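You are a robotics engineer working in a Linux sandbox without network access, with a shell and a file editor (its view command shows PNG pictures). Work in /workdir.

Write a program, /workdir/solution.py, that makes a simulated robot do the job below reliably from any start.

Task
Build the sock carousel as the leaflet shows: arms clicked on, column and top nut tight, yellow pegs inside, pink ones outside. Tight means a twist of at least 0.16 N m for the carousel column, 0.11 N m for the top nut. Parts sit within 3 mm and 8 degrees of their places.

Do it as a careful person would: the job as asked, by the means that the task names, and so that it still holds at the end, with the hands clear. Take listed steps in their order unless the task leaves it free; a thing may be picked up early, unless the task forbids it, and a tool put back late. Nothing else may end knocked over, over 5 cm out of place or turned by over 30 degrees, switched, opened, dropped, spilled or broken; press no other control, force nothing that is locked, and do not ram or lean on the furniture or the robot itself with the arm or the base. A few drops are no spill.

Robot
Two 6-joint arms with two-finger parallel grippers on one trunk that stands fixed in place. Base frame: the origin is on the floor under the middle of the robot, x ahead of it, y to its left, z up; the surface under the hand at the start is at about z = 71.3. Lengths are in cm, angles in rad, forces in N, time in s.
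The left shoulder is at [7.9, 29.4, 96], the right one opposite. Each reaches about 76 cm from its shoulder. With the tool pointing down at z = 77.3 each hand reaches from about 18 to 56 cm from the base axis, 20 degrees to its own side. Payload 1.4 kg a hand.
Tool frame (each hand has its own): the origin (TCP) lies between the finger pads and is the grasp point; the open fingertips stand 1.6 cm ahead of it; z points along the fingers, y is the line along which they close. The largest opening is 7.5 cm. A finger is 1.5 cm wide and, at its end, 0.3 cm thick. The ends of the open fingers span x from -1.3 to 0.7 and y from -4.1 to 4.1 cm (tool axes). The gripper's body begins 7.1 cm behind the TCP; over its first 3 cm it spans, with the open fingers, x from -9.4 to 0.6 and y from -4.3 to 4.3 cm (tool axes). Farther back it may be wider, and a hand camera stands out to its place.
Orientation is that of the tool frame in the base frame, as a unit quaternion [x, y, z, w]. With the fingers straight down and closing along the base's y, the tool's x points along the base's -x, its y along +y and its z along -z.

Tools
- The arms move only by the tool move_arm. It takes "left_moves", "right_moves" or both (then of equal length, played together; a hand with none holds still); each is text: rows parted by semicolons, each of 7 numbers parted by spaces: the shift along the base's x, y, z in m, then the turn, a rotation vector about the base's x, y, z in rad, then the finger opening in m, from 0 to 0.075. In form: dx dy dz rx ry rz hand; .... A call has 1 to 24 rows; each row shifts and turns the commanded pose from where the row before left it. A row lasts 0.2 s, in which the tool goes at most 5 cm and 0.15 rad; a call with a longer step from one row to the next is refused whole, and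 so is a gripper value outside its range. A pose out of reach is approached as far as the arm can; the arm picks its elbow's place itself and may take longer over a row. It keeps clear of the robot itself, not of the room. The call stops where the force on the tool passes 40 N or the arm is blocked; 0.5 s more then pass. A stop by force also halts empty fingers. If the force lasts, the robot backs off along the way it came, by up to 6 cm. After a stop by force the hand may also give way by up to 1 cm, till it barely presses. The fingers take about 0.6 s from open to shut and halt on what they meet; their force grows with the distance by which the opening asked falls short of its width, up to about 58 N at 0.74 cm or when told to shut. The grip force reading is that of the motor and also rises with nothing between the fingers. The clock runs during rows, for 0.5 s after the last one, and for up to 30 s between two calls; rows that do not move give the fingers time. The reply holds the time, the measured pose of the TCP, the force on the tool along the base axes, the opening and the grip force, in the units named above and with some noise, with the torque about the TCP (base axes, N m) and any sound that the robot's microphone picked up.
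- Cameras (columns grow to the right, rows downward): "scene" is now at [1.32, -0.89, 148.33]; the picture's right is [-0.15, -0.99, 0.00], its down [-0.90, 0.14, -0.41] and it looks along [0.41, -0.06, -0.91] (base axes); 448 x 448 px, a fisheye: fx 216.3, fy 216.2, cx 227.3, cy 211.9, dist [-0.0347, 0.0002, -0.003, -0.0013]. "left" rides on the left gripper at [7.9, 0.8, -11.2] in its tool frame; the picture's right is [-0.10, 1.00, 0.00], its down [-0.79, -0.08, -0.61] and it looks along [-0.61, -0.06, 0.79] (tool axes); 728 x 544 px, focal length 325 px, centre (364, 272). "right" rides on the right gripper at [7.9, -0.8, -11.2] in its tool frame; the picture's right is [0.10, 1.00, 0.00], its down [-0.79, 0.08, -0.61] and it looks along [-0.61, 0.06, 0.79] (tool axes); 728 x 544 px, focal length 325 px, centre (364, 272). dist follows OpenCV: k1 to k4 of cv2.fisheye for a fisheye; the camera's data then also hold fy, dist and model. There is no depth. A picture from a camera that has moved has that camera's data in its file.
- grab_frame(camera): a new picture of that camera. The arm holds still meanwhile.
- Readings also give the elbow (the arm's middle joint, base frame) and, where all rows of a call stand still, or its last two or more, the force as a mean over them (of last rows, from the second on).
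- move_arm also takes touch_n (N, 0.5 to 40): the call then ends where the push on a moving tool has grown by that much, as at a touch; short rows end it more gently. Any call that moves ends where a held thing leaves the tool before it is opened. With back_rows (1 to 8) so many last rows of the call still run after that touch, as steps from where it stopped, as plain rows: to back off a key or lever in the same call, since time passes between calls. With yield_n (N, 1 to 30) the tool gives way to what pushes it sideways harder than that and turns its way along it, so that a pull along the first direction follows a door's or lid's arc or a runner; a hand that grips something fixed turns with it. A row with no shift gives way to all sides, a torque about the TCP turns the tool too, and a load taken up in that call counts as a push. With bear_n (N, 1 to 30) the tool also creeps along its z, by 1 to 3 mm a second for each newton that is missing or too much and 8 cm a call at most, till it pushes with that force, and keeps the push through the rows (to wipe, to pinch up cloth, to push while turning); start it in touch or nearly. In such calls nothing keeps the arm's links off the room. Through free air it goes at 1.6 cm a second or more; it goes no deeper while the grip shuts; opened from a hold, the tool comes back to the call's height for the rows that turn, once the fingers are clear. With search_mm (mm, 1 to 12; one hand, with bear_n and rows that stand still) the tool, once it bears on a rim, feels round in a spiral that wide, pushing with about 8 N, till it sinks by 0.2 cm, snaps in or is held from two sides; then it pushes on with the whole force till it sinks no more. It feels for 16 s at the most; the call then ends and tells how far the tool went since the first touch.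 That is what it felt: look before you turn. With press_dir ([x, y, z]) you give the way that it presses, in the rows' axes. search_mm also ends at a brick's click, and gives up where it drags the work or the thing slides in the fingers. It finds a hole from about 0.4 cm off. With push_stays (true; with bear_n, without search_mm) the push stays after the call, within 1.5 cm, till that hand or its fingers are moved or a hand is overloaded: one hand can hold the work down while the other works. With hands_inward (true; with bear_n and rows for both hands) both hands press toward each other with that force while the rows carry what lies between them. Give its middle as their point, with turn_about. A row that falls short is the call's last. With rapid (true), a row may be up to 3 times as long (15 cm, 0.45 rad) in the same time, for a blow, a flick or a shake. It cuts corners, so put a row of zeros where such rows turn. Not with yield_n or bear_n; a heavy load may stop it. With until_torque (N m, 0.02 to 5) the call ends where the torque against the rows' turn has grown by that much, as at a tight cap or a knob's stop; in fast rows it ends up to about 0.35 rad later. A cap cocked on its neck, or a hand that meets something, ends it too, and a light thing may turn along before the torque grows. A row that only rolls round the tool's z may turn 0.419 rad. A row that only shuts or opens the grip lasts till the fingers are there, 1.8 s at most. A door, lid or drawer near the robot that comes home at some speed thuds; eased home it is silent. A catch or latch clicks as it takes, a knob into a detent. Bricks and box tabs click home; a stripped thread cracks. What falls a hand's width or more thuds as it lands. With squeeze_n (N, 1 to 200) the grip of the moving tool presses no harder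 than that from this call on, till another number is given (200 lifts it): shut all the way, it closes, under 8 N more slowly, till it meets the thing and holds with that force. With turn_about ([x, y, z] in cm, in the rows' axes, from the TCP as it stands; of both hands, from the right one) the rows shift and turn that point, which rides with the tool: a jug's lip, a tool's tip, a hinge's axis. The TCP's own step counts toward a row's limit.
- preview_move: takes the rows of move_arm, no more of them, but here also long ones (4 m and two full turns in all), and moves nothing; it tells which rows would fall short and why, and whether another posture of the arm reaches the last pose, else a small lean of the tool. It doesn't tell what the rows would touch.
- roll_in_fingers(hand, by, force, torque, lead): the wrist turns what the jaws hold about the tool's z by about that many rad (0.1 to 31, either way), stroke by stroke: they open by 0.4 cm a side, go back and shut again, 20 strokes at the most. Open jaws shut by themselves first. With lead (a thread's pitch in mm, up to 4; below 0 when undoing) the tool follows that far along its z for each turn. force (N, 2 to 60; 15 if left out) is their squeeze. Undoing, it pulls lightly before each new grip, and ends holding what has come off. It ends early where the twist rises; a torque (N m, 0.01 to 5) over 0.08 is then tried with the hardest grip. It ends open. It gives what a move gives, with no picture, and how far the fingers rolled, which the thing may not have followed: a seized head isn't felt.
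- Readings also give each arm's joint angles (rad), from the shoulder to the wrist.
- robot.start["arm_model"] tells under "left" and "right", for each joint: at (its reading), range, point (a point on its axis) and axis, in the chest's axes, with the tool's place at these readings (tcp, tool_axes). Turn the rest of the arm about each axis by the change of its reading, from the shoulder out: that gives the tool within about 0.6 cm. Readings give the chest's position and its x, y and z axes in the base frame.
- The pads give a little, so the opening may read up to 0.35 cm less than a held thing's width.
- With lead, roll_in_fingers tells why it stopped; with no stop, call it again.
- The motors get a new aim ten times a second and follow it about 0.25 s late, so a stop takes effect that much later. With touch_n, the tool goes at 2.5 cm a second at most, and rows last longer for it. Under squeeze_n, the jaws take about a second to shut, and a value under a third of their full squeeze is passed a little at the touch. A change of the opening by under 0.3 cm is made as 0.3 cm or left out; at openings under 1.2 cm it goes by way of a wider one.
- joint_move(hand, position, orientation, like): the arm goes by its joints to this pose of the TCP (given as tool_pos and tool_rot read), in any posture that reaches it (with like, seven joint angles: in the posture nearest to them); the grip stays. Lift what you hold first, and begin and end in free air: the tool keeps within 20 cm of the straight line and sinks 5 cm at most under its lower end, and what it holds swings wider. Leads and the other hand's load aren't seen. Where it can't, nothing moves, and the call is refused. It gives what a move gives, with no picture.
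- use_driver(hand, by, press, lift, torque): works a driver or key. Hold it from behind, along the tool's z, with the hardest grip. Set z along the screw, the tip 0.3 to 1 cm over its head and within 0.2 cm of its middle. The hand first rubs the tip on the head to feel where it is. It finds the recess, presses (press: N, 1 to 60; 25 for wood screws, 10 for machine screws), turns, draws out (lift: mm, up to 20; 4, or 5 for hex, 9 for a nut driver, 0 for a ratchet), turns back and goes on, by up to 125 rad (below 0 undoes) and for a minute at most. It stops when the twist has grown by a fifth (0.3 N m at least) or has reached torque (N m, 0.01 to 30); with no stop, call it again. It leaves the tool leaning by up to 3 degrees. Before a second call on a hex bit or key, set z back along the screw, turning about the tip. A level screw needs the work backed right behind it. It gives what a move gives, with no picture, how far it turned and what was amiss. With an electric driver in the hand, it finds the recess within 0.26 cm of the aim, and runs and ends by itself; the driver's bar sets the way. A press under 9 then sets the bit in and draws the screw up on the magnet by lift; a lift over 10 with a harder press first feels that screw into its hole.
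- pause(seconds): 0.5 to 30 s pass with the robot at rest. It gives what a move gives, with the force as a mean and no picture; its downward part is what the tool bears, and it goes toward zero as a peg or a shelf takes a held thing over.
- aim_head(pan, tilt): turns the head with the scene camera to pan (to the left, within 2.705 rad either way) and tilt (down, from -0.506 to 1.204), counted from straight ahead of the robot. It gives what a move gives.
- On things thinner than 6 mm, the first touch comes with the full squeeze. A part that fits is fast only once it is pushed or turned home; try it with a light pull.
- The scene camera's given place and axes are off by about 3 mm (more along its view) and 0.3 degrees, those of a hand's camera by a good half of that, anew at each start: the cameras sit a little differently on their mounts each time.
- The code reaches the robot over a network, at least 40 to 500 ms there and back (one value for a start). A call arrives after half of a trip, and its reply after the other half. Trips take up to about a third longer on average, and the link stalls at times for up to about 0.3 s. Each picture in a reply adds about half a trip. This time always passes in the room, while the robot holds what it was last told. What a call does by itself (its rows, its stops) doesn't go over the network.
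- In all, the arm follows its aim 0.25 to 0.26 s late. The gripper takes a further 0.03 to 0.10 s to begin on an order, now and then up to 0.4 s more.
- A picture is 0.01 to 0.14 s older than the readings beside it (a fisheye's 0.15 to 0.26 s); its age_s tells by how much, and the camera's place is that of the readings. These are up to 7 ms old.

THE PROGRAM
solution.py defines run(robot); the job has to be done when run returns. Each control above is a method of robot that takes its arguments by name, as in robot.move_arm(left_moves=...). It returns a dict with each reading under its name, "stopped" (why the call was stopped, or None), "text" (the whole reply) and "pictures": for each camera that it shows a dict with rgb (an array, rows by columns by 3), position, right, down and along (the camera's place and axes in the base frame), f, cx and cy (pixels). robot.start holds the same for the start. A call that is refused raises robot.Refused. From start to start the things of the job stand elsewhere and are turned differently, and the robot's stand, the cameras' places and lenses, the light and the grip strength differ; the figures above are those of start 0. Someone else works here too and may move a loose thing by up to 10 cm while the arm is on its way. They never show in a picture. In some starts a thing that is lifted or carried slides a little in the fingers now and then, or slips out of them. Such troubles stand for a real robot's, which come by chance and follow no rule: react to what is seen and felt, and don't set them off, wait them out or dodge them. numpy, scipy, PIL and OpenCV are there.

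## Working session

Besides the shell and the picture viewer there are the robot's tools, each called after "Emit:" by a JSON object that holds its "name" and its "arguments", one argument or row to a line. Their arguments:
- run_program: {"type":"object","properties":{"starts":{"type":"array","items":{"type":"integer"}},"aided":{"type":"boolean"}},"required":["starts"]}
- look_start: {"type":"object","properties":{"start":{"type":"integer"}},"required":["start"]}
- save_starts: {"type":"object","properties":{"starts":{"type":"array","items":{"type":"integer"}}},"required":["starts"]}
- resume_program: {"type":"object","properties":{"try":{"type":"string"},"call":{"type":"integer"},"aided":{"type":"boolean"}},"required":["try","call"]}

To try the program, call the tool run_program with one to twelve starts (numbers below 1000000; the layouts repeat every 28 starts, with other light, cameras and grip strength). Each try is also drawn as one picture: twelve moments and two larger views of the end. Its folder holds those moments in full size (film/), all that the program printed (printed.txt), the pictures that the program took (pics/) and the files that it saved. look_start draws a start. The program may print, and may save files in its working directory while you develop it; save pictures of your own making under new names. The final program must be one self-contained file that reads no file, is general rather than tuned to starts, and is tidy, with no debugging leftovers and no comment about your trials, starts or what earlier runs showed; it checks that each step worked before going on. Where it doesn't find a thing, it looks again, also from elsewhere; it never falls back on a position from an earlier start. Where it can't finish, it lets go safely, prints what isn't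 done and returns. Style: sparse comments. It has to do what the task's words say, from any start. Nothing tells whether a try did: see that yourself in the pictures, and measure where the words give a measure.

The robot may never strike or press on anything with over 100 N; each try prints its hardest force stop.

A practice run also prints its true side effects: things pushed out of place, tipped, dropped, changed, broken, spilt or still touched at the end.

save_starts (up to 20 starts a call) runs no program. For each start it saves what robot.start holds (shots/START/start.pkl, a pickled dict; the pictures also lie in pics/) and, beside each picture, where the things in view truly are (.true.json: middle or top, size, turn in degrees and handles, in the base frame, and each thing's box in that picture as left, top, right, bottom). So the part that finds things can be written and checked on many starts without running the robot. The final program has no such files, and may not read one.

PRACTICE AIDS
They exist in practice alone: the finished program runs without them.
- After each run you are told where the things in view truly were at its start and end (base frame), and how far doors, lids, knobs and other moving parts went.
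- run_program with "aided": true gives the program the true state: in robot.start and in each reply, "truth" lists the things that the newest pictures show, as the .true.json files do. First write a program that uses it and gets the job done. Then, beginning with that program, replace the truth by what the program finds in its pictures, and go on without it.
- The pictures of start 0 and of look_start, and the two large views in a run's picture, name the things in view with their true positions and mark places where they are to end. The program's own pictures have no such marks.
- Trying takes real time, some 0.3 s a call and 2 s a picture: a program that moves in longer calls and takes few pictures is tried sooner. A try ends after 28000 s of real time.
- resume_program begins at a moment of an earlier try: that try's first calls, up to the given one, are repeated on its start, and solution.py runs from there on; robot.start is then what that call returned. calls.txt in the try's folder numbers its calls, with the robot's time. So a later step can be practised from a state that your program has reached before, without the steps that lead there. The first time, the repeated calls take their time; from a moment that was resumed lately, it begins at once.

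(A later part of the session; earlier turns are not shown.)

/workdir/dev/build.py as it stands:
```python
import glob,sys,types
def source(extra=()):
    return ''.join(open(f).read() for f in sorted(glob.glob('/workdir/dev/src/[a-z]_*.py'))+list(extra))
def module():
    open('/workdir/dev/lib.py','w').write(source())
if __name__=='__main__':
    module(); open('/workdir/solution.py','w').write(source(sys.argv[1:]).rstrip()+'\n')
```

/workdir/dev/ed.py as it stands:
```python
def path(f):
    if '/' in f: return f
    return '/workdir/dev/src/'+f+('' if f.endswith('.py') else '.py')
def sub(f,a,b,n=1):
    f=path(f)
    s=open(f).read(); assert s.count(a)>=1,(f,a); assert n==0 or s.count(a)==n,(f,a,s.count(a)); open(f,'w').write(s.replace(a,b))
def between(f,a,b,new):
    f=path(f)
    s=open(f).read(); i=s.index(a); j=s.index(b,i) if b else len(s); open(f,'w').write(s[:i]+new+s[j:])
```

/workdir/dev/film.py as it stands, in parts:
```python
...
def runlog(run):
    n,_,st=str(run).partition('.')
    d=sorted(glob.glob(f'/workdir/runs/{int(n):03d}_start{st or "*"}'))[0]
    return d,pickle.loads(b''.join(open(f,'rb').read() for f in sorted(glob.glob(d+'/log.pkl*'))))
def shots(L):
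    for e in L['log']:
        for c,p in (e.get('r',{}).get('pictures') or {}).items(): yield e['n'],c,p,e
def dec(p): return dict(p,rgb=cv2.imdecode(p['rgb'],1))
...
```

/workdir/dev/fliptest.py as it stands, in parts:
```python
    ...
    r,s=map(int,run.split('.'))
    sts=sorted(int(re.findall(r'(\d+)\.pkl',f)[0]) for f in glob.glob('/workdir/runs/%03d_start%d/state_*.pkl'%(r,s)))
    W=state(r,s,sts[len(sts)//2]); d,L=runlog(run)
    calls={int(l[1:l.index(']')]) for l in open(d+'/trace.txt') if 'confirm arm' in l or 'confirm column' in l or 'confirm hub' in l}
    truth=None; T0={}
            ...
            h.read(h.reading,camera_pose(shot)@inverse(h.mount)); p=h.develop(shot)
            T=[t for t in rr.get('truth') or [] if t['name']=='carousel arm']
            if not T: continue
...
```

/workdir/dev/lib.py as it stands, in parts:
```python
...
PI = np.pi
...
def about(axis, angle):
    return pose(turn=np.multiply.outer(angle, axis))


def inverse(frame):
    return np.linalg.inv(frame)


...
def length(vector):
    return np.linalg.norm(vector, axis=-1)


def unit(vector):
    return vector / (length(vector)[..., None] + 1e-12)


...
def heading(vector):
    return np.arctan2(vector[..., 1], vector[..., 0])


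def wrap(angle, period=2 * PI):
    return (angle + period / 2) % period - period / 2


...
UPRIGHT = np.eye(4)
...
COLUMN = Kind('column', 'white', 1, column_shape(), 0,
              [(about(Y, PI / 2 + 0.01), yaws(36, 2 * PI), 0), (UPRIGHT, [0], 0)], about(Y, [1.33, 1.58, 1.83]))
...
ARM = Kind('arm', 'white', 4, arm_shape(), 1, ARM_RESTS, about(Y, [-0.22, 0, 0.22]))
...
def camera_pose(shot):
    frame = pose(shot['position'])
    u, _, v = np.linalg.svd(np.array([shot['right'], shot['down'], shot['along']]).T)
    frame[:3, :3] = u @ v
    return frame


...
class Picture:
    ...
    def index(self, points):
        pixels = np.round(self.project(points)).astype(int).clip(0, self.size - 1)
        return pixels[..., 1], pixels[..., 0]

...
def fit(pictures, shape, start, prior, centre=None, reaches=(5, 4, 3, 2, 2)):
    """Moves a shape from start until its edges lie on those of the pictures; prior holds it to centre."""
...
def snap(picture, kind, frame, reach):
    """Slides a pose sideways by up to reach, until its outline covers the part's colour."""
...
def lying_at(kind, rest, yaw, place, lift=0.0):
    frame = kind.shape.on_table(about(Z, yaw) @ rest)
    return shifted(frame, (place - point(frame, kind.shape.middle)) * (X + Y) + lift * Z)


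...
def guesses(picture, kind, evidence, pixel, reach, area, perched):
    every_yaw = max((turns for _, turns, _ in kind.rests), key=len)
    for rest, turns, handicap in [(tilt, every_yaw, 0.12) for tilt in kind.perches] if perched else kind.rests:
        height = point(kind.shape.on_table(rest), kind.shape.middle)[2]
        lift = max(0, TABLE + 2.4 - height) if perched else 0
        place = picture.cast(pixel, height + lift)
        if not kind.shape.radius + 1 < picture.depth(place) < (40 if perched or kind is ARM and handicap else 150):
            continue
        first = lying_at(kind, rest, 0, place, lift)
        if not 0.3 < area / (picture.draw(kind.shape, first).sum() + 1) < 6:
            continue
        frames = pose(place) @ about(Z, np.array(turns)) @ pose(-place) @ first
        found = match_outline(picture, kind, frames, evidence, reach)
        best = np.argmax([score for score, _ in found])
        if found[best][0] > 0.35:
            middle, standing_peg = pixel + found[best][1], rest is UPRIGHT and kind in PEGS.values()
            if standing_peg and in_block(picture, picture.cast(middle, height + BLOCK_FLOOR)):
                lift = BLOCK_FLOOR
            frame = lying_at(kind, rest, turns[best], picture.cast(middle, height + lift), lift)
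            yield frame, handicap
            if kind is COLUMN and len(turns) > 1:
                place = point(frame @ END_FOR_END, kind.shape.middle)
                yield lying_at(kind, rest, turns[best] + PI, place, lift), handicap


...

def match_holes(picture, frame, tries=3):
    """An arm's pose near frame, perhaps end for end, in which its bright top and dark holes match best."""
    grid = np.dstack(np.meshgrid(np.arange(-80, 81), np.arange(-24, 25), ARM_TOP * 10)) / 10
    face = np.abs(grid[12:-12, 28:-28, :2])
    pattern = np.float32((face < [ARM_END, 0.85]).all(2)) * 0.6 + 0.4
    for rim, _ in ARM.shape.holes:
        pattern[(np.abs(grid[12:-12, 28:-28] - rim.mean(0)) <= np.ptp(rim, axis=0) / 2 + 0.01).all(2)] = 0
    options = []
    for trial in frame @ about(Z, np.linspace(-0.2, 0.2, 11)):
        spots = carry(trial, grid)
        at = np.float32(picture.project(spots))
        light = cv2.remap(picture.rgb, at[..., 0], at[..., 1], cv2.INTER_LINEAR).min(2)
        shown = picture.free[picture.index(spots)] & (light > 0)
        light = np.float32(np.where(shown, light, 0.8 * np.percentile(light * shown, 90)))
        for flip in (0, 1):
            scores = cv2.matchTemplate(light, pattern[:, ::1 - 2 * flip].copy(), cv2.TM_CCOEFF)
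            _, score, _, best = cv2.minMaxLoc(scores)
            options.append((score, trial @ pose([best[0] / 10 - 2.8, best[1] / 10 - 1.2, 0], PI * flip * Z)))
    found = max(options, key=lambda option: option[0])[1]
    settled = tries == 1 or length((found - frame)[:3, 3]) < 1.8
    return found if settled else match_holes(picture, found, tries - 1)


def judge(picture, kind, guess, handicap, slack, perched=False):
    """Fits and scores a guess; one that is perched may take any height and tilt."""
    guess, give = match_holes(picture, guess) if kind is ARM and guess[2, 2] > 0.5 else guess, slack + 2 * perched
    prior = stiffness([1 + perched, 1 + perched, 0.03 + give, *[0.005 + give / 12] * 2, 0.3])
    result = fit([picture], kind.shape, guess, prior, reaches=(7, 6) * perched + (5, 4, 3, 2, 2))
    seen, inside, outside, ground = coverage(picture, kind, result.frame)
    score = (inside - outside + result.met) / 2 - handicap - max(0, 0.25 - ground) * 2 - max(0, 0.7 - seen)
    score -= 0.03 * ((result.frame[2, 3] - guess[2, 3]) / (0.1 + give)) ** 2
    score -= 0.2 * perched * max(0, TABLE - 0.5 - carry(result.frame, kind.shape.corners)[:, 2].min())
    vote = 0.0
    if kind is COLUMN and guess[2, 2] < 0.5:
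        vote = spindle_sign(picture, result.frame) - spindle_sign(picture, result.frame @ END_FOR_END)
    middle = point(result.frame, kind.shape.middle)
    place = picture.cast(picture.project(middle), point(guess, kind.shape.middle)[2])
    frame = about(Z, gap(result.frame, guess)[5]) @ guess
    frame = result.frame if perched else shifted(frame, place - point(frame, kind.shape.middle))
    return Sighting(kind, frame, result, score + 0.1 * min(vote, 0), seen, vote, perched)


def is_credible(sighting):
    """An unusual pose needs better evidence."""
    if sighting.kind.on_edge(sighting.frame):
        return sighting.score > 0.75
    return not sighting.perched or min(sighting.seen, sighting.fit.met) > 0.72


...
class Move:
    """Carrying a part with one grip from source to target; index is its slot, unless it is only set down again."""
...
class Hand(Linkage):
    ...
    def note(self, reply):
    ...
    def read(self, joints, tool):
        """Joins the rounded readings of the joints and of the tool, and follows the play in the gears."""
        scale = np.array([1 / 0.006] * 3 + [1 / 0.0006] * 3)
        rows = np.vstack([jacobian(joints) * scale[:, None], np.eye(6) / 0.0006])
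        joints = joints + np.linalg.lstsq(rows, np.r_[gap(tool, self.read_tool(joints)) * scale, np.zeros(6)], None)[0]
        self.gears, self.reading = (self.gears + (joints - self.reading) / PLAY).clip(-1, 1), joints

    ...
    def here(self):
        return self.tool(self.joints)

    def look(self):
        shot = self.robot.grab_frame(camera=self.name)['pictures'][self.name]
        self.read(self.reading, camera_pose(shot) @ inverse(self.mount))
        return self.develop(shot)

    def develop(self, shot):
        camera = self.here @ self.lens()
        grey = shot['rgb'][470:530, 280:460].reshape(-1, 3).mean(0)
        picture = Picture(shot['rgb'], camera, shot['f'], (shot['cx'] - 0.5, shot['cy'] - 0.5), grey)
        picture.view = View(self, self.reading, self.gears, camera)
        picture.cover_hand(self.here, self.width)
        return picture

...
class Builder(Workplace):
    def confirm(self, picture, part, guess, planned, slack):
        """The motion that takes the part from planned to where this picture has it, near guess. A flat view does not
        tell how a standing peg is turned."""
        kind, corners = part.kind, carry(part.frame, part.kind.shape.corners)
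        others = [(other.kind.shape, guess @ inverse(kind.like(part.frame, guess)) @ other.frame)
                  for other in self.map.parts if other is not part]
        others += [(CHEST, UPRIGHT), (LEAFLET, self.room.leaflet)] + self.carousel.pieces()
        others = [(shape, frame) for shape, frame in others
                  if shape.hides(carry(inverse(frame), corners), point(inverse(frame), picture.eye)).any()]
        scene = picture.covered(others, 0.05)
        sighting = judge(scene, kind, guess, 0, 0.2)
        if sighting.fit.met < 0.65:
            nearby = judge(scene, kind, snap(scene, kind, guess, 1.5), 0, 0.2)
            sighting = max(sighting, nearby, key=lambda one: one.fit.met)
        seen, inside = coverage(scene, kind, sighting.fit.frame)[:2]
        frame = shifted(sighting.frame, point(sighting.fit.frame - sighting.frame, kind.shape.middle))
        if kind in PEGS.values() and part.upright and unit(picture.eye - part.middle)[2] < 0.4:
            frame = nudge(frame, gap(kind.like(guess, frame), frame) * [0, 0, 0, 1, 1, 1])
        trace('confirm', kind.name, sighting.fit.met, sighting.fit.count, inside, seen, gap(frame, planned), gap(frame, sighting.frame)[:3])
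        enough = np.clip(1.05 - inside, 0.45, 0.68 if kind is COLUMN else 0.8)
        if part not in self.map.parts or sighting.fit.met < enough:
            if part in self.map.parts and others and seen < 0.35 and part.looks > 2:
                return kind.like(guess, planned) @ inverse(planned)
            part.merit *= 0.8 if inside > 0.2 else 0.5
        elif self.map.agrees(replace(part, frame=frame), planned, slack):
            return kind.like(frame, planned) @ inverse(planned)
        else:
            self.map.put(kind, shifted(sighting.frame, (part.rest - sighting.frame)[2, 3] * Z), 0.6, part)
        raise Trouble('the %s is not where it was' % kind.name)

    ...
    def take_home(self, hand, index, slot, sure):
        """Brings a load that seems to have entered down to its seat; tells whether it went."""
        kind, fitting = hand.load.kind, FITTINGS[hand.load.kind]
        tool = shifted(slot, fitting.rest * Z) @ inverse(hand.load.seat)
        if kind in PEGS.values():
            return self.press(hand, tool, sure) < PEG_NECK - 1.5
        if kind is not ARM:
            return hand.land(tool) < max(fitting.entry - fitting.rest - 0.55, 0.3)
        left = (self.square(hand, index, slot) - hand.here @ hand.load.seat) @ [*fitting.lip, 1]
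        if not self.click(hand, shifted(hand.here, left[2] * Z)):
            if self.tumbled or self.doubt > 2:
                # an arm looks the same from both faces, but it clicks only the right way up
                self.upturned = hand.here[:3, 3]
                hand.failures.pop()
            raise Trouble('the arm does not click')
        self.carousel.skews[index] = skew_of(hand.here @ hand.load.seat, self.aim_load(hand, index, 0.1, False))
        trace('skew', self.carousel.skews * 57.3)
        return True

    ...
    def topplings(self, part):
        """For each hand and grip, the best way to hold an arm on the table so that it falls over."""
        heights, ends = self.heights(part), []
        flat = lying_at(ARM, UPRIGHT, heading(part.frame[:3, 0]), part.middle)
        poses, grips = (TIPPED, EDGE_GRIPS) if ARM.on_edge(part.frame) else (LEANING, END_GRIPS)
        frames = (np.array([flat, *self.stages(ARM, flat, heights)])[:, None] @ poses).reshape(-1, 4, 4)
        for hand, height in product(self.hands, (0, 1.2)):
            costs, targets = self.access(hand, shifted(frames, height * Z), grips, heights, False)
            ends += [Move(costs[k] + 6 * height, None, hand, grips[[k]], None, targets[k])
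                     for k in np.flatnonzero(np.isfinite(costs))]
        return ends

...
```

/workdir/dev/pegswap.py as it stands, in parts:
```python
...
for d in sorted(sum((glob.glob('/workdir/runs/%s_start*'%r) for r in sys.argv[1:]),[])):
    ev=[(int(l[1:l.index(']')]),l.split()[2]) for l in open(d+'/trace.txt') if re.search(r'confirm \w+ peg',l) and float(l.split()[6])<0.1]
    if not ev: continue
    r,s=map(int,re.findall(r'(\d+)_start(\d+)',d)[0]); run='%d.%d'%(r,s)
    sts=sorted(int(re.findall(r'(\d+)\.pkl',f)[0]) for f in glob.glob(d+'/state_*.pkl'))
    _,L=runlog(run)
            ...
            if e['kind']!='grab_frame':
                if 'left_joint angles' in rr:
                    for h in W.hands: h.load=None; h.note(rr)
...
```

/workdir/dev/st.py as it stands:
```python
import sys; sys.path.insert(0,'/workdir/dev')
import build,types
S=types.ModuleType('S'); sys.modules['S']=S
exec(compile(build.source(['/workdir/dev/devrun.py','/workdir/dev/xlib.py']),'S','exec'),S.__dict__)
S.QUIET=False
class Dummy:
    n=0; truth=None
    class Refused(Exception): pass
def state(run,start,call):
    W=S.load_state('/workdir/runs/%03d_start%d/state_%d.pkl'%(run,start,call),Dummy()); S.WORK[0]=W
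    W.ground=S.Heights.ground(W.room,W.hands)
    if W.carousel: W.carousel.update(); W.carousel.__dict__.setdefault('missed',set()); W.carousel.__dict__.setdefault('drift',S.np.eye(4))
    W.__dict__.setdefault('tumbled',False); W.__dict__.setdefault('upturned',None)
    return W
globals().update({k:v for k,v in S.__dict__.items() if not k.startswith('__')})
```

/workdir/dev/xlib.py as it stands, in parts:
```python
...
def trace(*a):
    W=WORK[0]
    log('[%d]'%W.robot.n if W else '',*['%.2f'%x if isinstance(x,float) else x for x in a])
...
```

```bash
cd /workdir && cat > /tmp/e.py <<'E'
from ed import *
sub('c_vision','''    guess, give = match_holes(picture, guess) if kind is ARM and guess[2, 2] > 0.5 else guess, slack + 2 * perched
''','''    give = slack + 2 * perched
''')
sub('c_vision','''            yield frame, handicap
            if kind is COLUMN''','''            yield match_holes(picture, kind, frame), handicap
            if kind is COLUMN''')
sub('c_vision','''def match_holes(picture, frame, tries=3):
    """An arm's pose near frame, perhaps end for end, in which its bright top and dark holes match best."""
''','''def match_holes(picture, kind, frame, tries=3):
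    """A flat arm's pose near frame, perhaps end for end, in which its bright top and dark holes match best."""
    if kind is not ARM or frame[2, 2] <= 0.5 or not tries:
        return frame
''')
sub('c_vision','''    settled = tries == 1 or length((found - frame)[:3, 3]) < 1.8
    return found if settled else match_holes(picture, found, tries - 1)
''','''    return found if length((found - frame)[:3, 3]) < 1.8 else match_holes(picture, kind, found, tries - 1)
''')
sub('h_build','''        sighting = judge(scene, kind, guess, 0, 0.2)
        if sighting.fit.met < 0.65:
            nearby = judge(scene, kind, snap(scene, kind, guess, 1.5), 0, 0.2)
            sighting = max(sighting, nearby, key=lambda one: one.fit.met)
''','''        sighting = find_near(scene, kind, guess)
''')
sub('c_vision','''def is_credible(sighting):''','''def find_near(picture, kind, guess):
    """The best sighting of a part that is thought to lie at guess."""
    def better(frame, margin):
        other = judge(picture, kind, frame, 0, 0.2)
        return other if other.fit.met > best.fit.met + margin else best
    best = judge(picture, kind, match_holes(picture, kind, guess), 0, 0.2)
    if kind is ARM:
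        best = better(guess, 0.015)
    if best.fit.met < 0.65:
        best = better(match_holes(picture, kind, snap(picture, kind, guess, 1.5)), 0)
    return best


def is_credible(sighting):''')
sub('h_build','''            if self.tumbled or self.doubt > 2:
''','''            if self.tumbled and hand.here[2, 2] < -0.8 or self.doubt > 2:
''')
sub('h_build','''            ends += [Move(costs[k] + 6 * height, None, hand, grips[[k]], None, targets[k])
                     for k in np.flatnonzero(np.isfinite(costs))]
''','''            costs += 6 * height + self.doubt * self.random.random(len(costs))
            ends += [Move(costs[k], None, hand, grips[[k]], None, targets[k]) for k in np.flatnonzero(costs < np.inf)]
''')
E
dev/py /tmp/e.py
cat > /tmp/ct.py <<'E'
import sys,glob,re,pickle
from st import *
from film import runlog,dec
np=S.np
bad=n=0
for run in sys.argv[1:]:
    r,s=map(int,run.split('.'))
    sts=sorted(int(re.findall(r'(\d+)\.pkl',f)[0]) for f in glob.glob('/workdir/runs/%03d_start%d/state_*.pkl'%(r,s)))
    W=state(r,s,sts[len(sts)//2]); d,L=runlog(run)
    calls={int(l[1:l.index(']')]) for l in open(d+'/trace.txt') if 'confirm arm' in l}
    for e in L['log']:
        if 'r' not in e: continue
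        rr=e['r']
        if e['kind']!='grab_frame':
            if 'left_joint angles' in rr:
                for h in W.hands: h.load=None; h.note(rr)
        elif e['kw']['camera']!='scene' and e['n'] in calls:
            c=e['kw']['camera']; h=W.hands[c=='right']; shot=dec(rr['pictures'][c])
            h.read(h.reading,camera_pose(shot)@inverse(h.mount)); p=h.develop(shot)
            T=[t for t in rr.get('truth') or [] if t['name']=='carousel arm' and t['centre'][2]<74.7]
            if not T: continue
            t=min(T,key=lambda t:length(np.array(t['centre'])-h.here[:3,3]))
            true=lying_at(ARM,UPRIGHT,np.radians(t['yaw']),np.array(t['centre']))
            row=[]
            for flip in (0,1):
                g=find_near(p,ARM,true@about(Z,PI*flip))
                ok=abs(wrap(heading(g.frame[:3,0])-np.radians(t['yaw'])))<0.5; dist=length(np.array(t['centre'])[:2]-g.fit.frame[:2,3])
                row.append((bool(ok and dist<1.3),round(float(dist),2),round(float(g.fit.met),2)))
            n+=1
            if not all(x[0] for x in row): bad+=1; print(run,e['n'],row,flush=True)
print(n,bad)
E
(time timeout 280 dev/py /tmp/ct.py 98.183 98.175 98.176 98.177 98.178 98.179) > /tmp/o1 2>&1 &
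(time timeout 280 dev/py /tmp/ct.py 98.180 98.181 98.182 98.184 98.185 98.186) > /tmp/o2 2>&1; wait; cat /tmp/o1 /tmp/o2
```

```text
98.183 512 [(False, 0.4, 0.95), (False, 0.4, 0.95)]
98.183 529 [(False, 0.39, 0.93), (False, 0.39, 0.93)]
82 2

real	0m12.982s
user	0m11.583s
sys	0m1.089s
53 0

real	0m9.903s
user	0m8.597s
sys	0m1.133s
```

```bash
cd /workdir && python3 - <<'E'
s=open('/tmp/ct.py').read()
a=s.index('            row=[]'); b=s.index('print(n,bad)')
s=s[:a]+'''            m=[judge(p,ARM,true@about(Z,PI*f),0,0.2).fit.met for f in (0,1)]
            g=judge(p,ARM,match_holes(p,ARM,true),0,0.2)
            R.append((round(float(g.fit.met-m[1]),3),round(float(g.fit.met-m[0]),3),round(float(g.fit.met),2),round(float(unit(p.eye-true[:3,3])[2]),2),run,e['n']))
for r in sorted(R)[:22]: print(r)
print(len(R))
'''
open('/tmp/ct2.py','w').write('R=[]\n'+s)
E
dev/py /tmp/ct2.py 98.{175..186}
```

```text
(0.03, 0.0, 0.98, 0.47, '98.183', 679)
(0.036, 0.0, 0.99, 0.52, '98.183', 676)
(0.048, 0.0, 0.99, 0.28, '98.183', 499)
(0.052, 0.0, 0.99, 0.28, '98.183', 504)
(0.053, 0.0, 0.99, 0.41, '98.183', 364)
(0.054, 0.0, 0.99, 0.27, '98.183', 413)
(0.055, 0.0, 0.99, 0.84, '98.186', 301)
(0.06, 0.0, 0.99, 0.28, '98.183', 489)
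(0.062, 0.0, 0.99, 0.65, '98.176', 270)
(0.064, 0.0, 0.99, 0.59, '98.176', 272)
(0.064, 0.0, 0.99, 0.85, '98.186', 361)
(0.065, 0.0, 0.99, 0.38, '98.183', 608)
(0.066, 0.0, 0.98, 0.6, '98.178', 412)
(0.067, 0.0, 0.97, 0.91, '98.186', 335)
(0.068, 0.0, 0.99, 0.52, '98.181', 370)
(0.069, 0.0, 0.99, 0.83, '98.183', 548)
(0.071, 0.0, 0.99, 0.47, '98.181', 372)
(0.071, 0.0, 0.99, 0.76, '98.179', 393)
(0.072, 0.0, 0.99, 0.65, '98.180', 201)
(0.074, 0.0, 0.99, 0.53, '98.180', 267)
(0.075, 0.0, 0.99, 0.69, '98.183', 334)
(0.075, 0.0, 0.99, 0.91, '98.179', 437)
135
```

```bash
cd /workdir && sed -i 's/for r in sorted(R)\[:22\]: print(r)/for r in R:\n    if abs(r[1])>0.01: print(r)/' /tmp/ct2.py && dev/py /tmp/ct2.py 98.{175..186} | head -50
```

```text
(0.221, 0.171, 0.99, 0.64, '98.175', 46)
(0.529, 0.483, 0.99, 0.51, '98.175', 335)
(0.518, 0.492, 0.99, 0.46, '98.175', 337)
(0.548, 0.496, 0.99, 0.72, '98.175', 389)
(0.576, 0.526, 0.99, 0.66, '98.175', 391)
(0.509, 0.544, 0.99, 0.82, '98.175', 429)
(0.59, 0.599, 0.99, 0.77, '98.175', 431)
(0.553, 0.516, 0.99, 0.93, '98.175', 469)
(0.586, 0.593, 0.99, 0.9, '98.175', 471)
(0.196, 0.112, 0.99, 0.82, '98.176', 224)
(0.609, 0.563, 0.99, 0.89, '98.177', 293)
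(0.542, 0.503, 0.99, 0.74, '98.177', 326)
(0.586, 0.545, 0.99, 0.67, '98.177', 330)
(0.482, 0.451, 0.99, 0.71, '98.177', 377)
(0.603, 0.538, 0.99, 0.67, '98.177', 379)
(0.569, 0.525, 0.99, 0.83, '98.177', 426)
(0.216, 0.086, 0.99, 0.65, '98.177', 447)
(0.225, 0.207, 0.99, 0.59, '98.177', 450)
(0.536, 0.511, 0.99, 0.76, '98.178', 45)
(0.53, 0.506, 0.99, 0.71, '98.178', 47)
(0.536, 0.489, 0.99, 0.94, '98.178', 300)
(0.526, 0.499, 0.99, 0.91, '98.178', 302)
(0.2, 0.168, 0.99, 0.82, '98.178', 341)
(0.174, 0.096, 0.99, 0.81, '98.178', 343)
(0.47, 0.432, 0.99, 0.7, '98.178', 401)
(0.451, 0.427, 0.99, 0.65, '98.178', 410)
(0.093, 0.19, 0.99, 0.95, '98.179', 539)
(0.586, 0.631, 0.99, 0.6, '98.180', 203)
(0.177, 0.244, 1.0, 0.5, '98.180', 269)
(0.52, 0.494, 0.99, 0.74, '98.181', 267)
(0.533, 0.547, 0.99, 0.68, '98.181', 269)
(0.211, 0.17, 0.99, 0.72, '98.181', 295)
(0.259, 0.206, 0.99, 0.67, '98.181', 297)
(0.203, 0.114, 0.99, 0.84, '98.181', 330)
(0.18, 0.144, 0.98, 0.78, '98.181', 333)
(0.396, 0.429, 0.99, 0.97, '98.181', 393)
(0.466, 0.42, 0.99, 0.94, '98.181', 395)
(0.56, 0.518, 0.99, 0.7, '98.182', 272)
(0.601, 0.587, 0.99, 0.65, '98.182', 274)
(0.759, 0.717, 0.99, 0.54, '98.182', 301)
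(0.604, 0.67, 0.98, 0.49, '98.182', 303)
(0.504, 0.503, 0.99, 0.55, '98.182', 337)
(0.695, 0.701, 0.99, 0.48, '98.182', 340)
(0.561, 0.533, 0.99, 0.69, '98.182', 377)
(0.762, 0.743, 0.99, 0.64, '98.182', 379)
(0.185, 0.169, 0.99, 0.69, '98.183', 255)
(0.144, 0.167, 0.99, 0.82, '98.183', 290)
(0.156, 0.228, 0.99, 0.78, '98.183', 292)
(0.165, 0.161, 0.99, 0.75, '98.183', 332)
(0.468, 0.381, 0.98, 0.36, '98.183', 366)
```

```bash
cd /workdir && cat > /tmp/e.py <<'E'
from ed import *
between('c_vision','def find_near(','def is_credible(','''def find_near(picture, kind, guess):
    """The best sighting of a part that is thought to lie at guess. Seen end on, an arm's holes may mislead."""
    best = judge(picture, kind, match_holes(picture, kind, guess), 0, 0.2)
    if kind is ARM:
        plain = judge(picture, kind, guess, 0, 0.2)
        best = plain if plain.fit.met > best.fit.met - 0.015 else best
    if best.fit.met < 0.65:
        nearby = judge(picture, kind, match_holes(picture, kind, snap(picture, kind, guess, 1.5)), 0, 0.2)
        best = max(best, nearby, key=lambda one: one.fit.met)
    return best


''')
E
cat dev/ed.py; dev/py /tmp/e.py; grep -n "def find_near" -A20 dev/src/c_vision.py; dev/py /tmp/ct.py 98.183 98.175 98.182; cp -r dev/src dev/src099; python3 dev/final.py && python3 dev/lint.py solution.py; cp solution.py dev/final099.py; diff dev/final095.py solution.py
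```

```text
def path(f):
    if '/' in f: return f
    return '/workdir/dev/src/'+f+('' if f.endswith('.py') else '.py')
def sub(f,a,b,n=1):
    f=path(f)
    s=open(f).read(); assert s.count(a)>=1,(f,a); assert n==0 or s.count(a)==n,(f,a,s.count(a)); open(f,'w').write(s.replace(a,b))
def between(f,a,b,new):
    f=path(f)
    s=open(f).read(); i=s.index(a); j=s.index(b,i) if b else len(s); open(f,'w').write(s[:i]+new+s[j:])
366:def find_near(picture, kind, guess):
367-    """The best sighting of a part that is thought to lie at guess. Seen end on, an arm's holes may mislead."""
368-    best = judge(picture, kind, match_holes(picture, kind, guess), 0, 0.2)
369-    if kind is ARM:
370-        plain = judge(picture, kind, guess, 0, 0.2)
371-        best = plain if plain.fit.met > best.fit.met - 0.015 else best
372-    if best.fit.met < 0.65:
373-        nearby = judge(picture, kind, match_holes(picture, kind, snap(picture, kind, guess, 1.5)), 0, 0.2)
374-        best = max(best, nearby, key=lambda one: one.fit.met)
375-    return best
376-
377-
378-def is_credible(sighting):
379-    """An unusual pose needs better evidence."""
380-    if sighting.kind.on_edge(sighting.frame):
381-        return sighting.score > 0.75
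382-    return not sighting.perched or min(sighting.seen, sighting.fit.met) > 0.72
383-
384-
385-def against_leaflet(picture, room, slack):
386-    """A column that has rolled up to the leaflet is white on white, so its edges alone have to tell."""
98.183 512 [(False, 0.4, 0.95), (False, 0.4, 0.95)]
98.183 529 [(False, 0.39, 0.93), (False, 0.39, 0.93)]
49 2
unused top ['run']
lines 3033 max 120 over 120: 0 over 130: 0
595c595
<             yield frame, handicap
---
>             yield match_holes(picture, kind, frame), handicap
618,619c618,621
< def match_holes(picture, frame):
<     """An arm's pose near frame, perhaps end for end, in which its bright top and dark holes match best."""
---
> def match_holes(picture, kind, frame, tries=3):
>     """A flat arm's pose near frame, perhaps end for end, in which its bright top and dark holes match best."""
>     if kind is not ARM or frame[2, 2] <= 0.5 or not tries:
>         return frame
636c638,639
<     return max(options, key=lambda option: option[0])[1]
---
>     found = max(options, key=lambda option: option[0])[1]
>     return found if length((found - frame)[:3, 3]) < 1.8 else match_holes(picture, kind, found, tries - 1)
641c644
<     guess, give = match_holes(picture, guess) if kind is ARM and guess[2, 2] > 0.5 else guess, slack + 2 * perched
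---
>     give = slack + 2 * perched
657a661,672
> def find_near(picture, kind, guess):
>     """The best sighting of a part that is thought to lie at guess. Seen end on, an arm's holes may mislead."""
>     best = judge(picture, kind, match_holes(picture, kind, guess), 0, 0.2)
>     if kind is ARM:
>         plain = judge(picture, kind, guess, 0, 0.2)
>         best = plain if plain.fit.met > best.fit.met - 0.015 else best
>     if best.fit.met < 0.65:
>         nearby = judge(picture, kind, match_holes(picture, kind, snap(picture, kind, guess, 1.5)), 0, 0.2)
>         best = max(best, nearby, key=lambda one: one.fit.met)
>     return best
> 
> 
2353,2356c2368
<         sighting = judge(scene, kind, guess, 0, 0.2)
<         if sighting.fit.met < 0.65:
<             nearby = judge(scene, kind, snap(scene, kind, guess, 1.5), 0, 0.2)
<             sighting = max(sighting, nearby, key=lambda one: one.fit.met)
---
>         sighting = find_near(scene, kind, guess)
2361c2373,2374
<         if part not in self.map.parts or sighting.fit.met < 0.45 or sighting.fit.met + max(inside, 0.25) < 1.05:
---
>         enough = np.clip(1.05 - inside, 0.45, 0.68 if kind is COLUMN else 0.8)
>         if part not in self.map.parts or sighting.fit.met < enough:
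2537c2550
<             if self.tumbled or self.doubt > 2:
---
>             if self.tumbled and hand.here[2, 2] < -0.8 or self.doubt > 2:
2917,2918c2930,2931
<             ends += [Move(costs[k] + 6 * height, None, hand, grips[[k]], None, targets[k])
<                      for k in np.flatnonzero(np.isfinite(costs))]
---
>             costs += 6 * height + self.doubt * self.random.random(len(costs))
>             ends += [Move(costs[k], None, hand, grips[[k]], None, targets[k]) for k in np.flatnonzero(costs < np.inf)]
```

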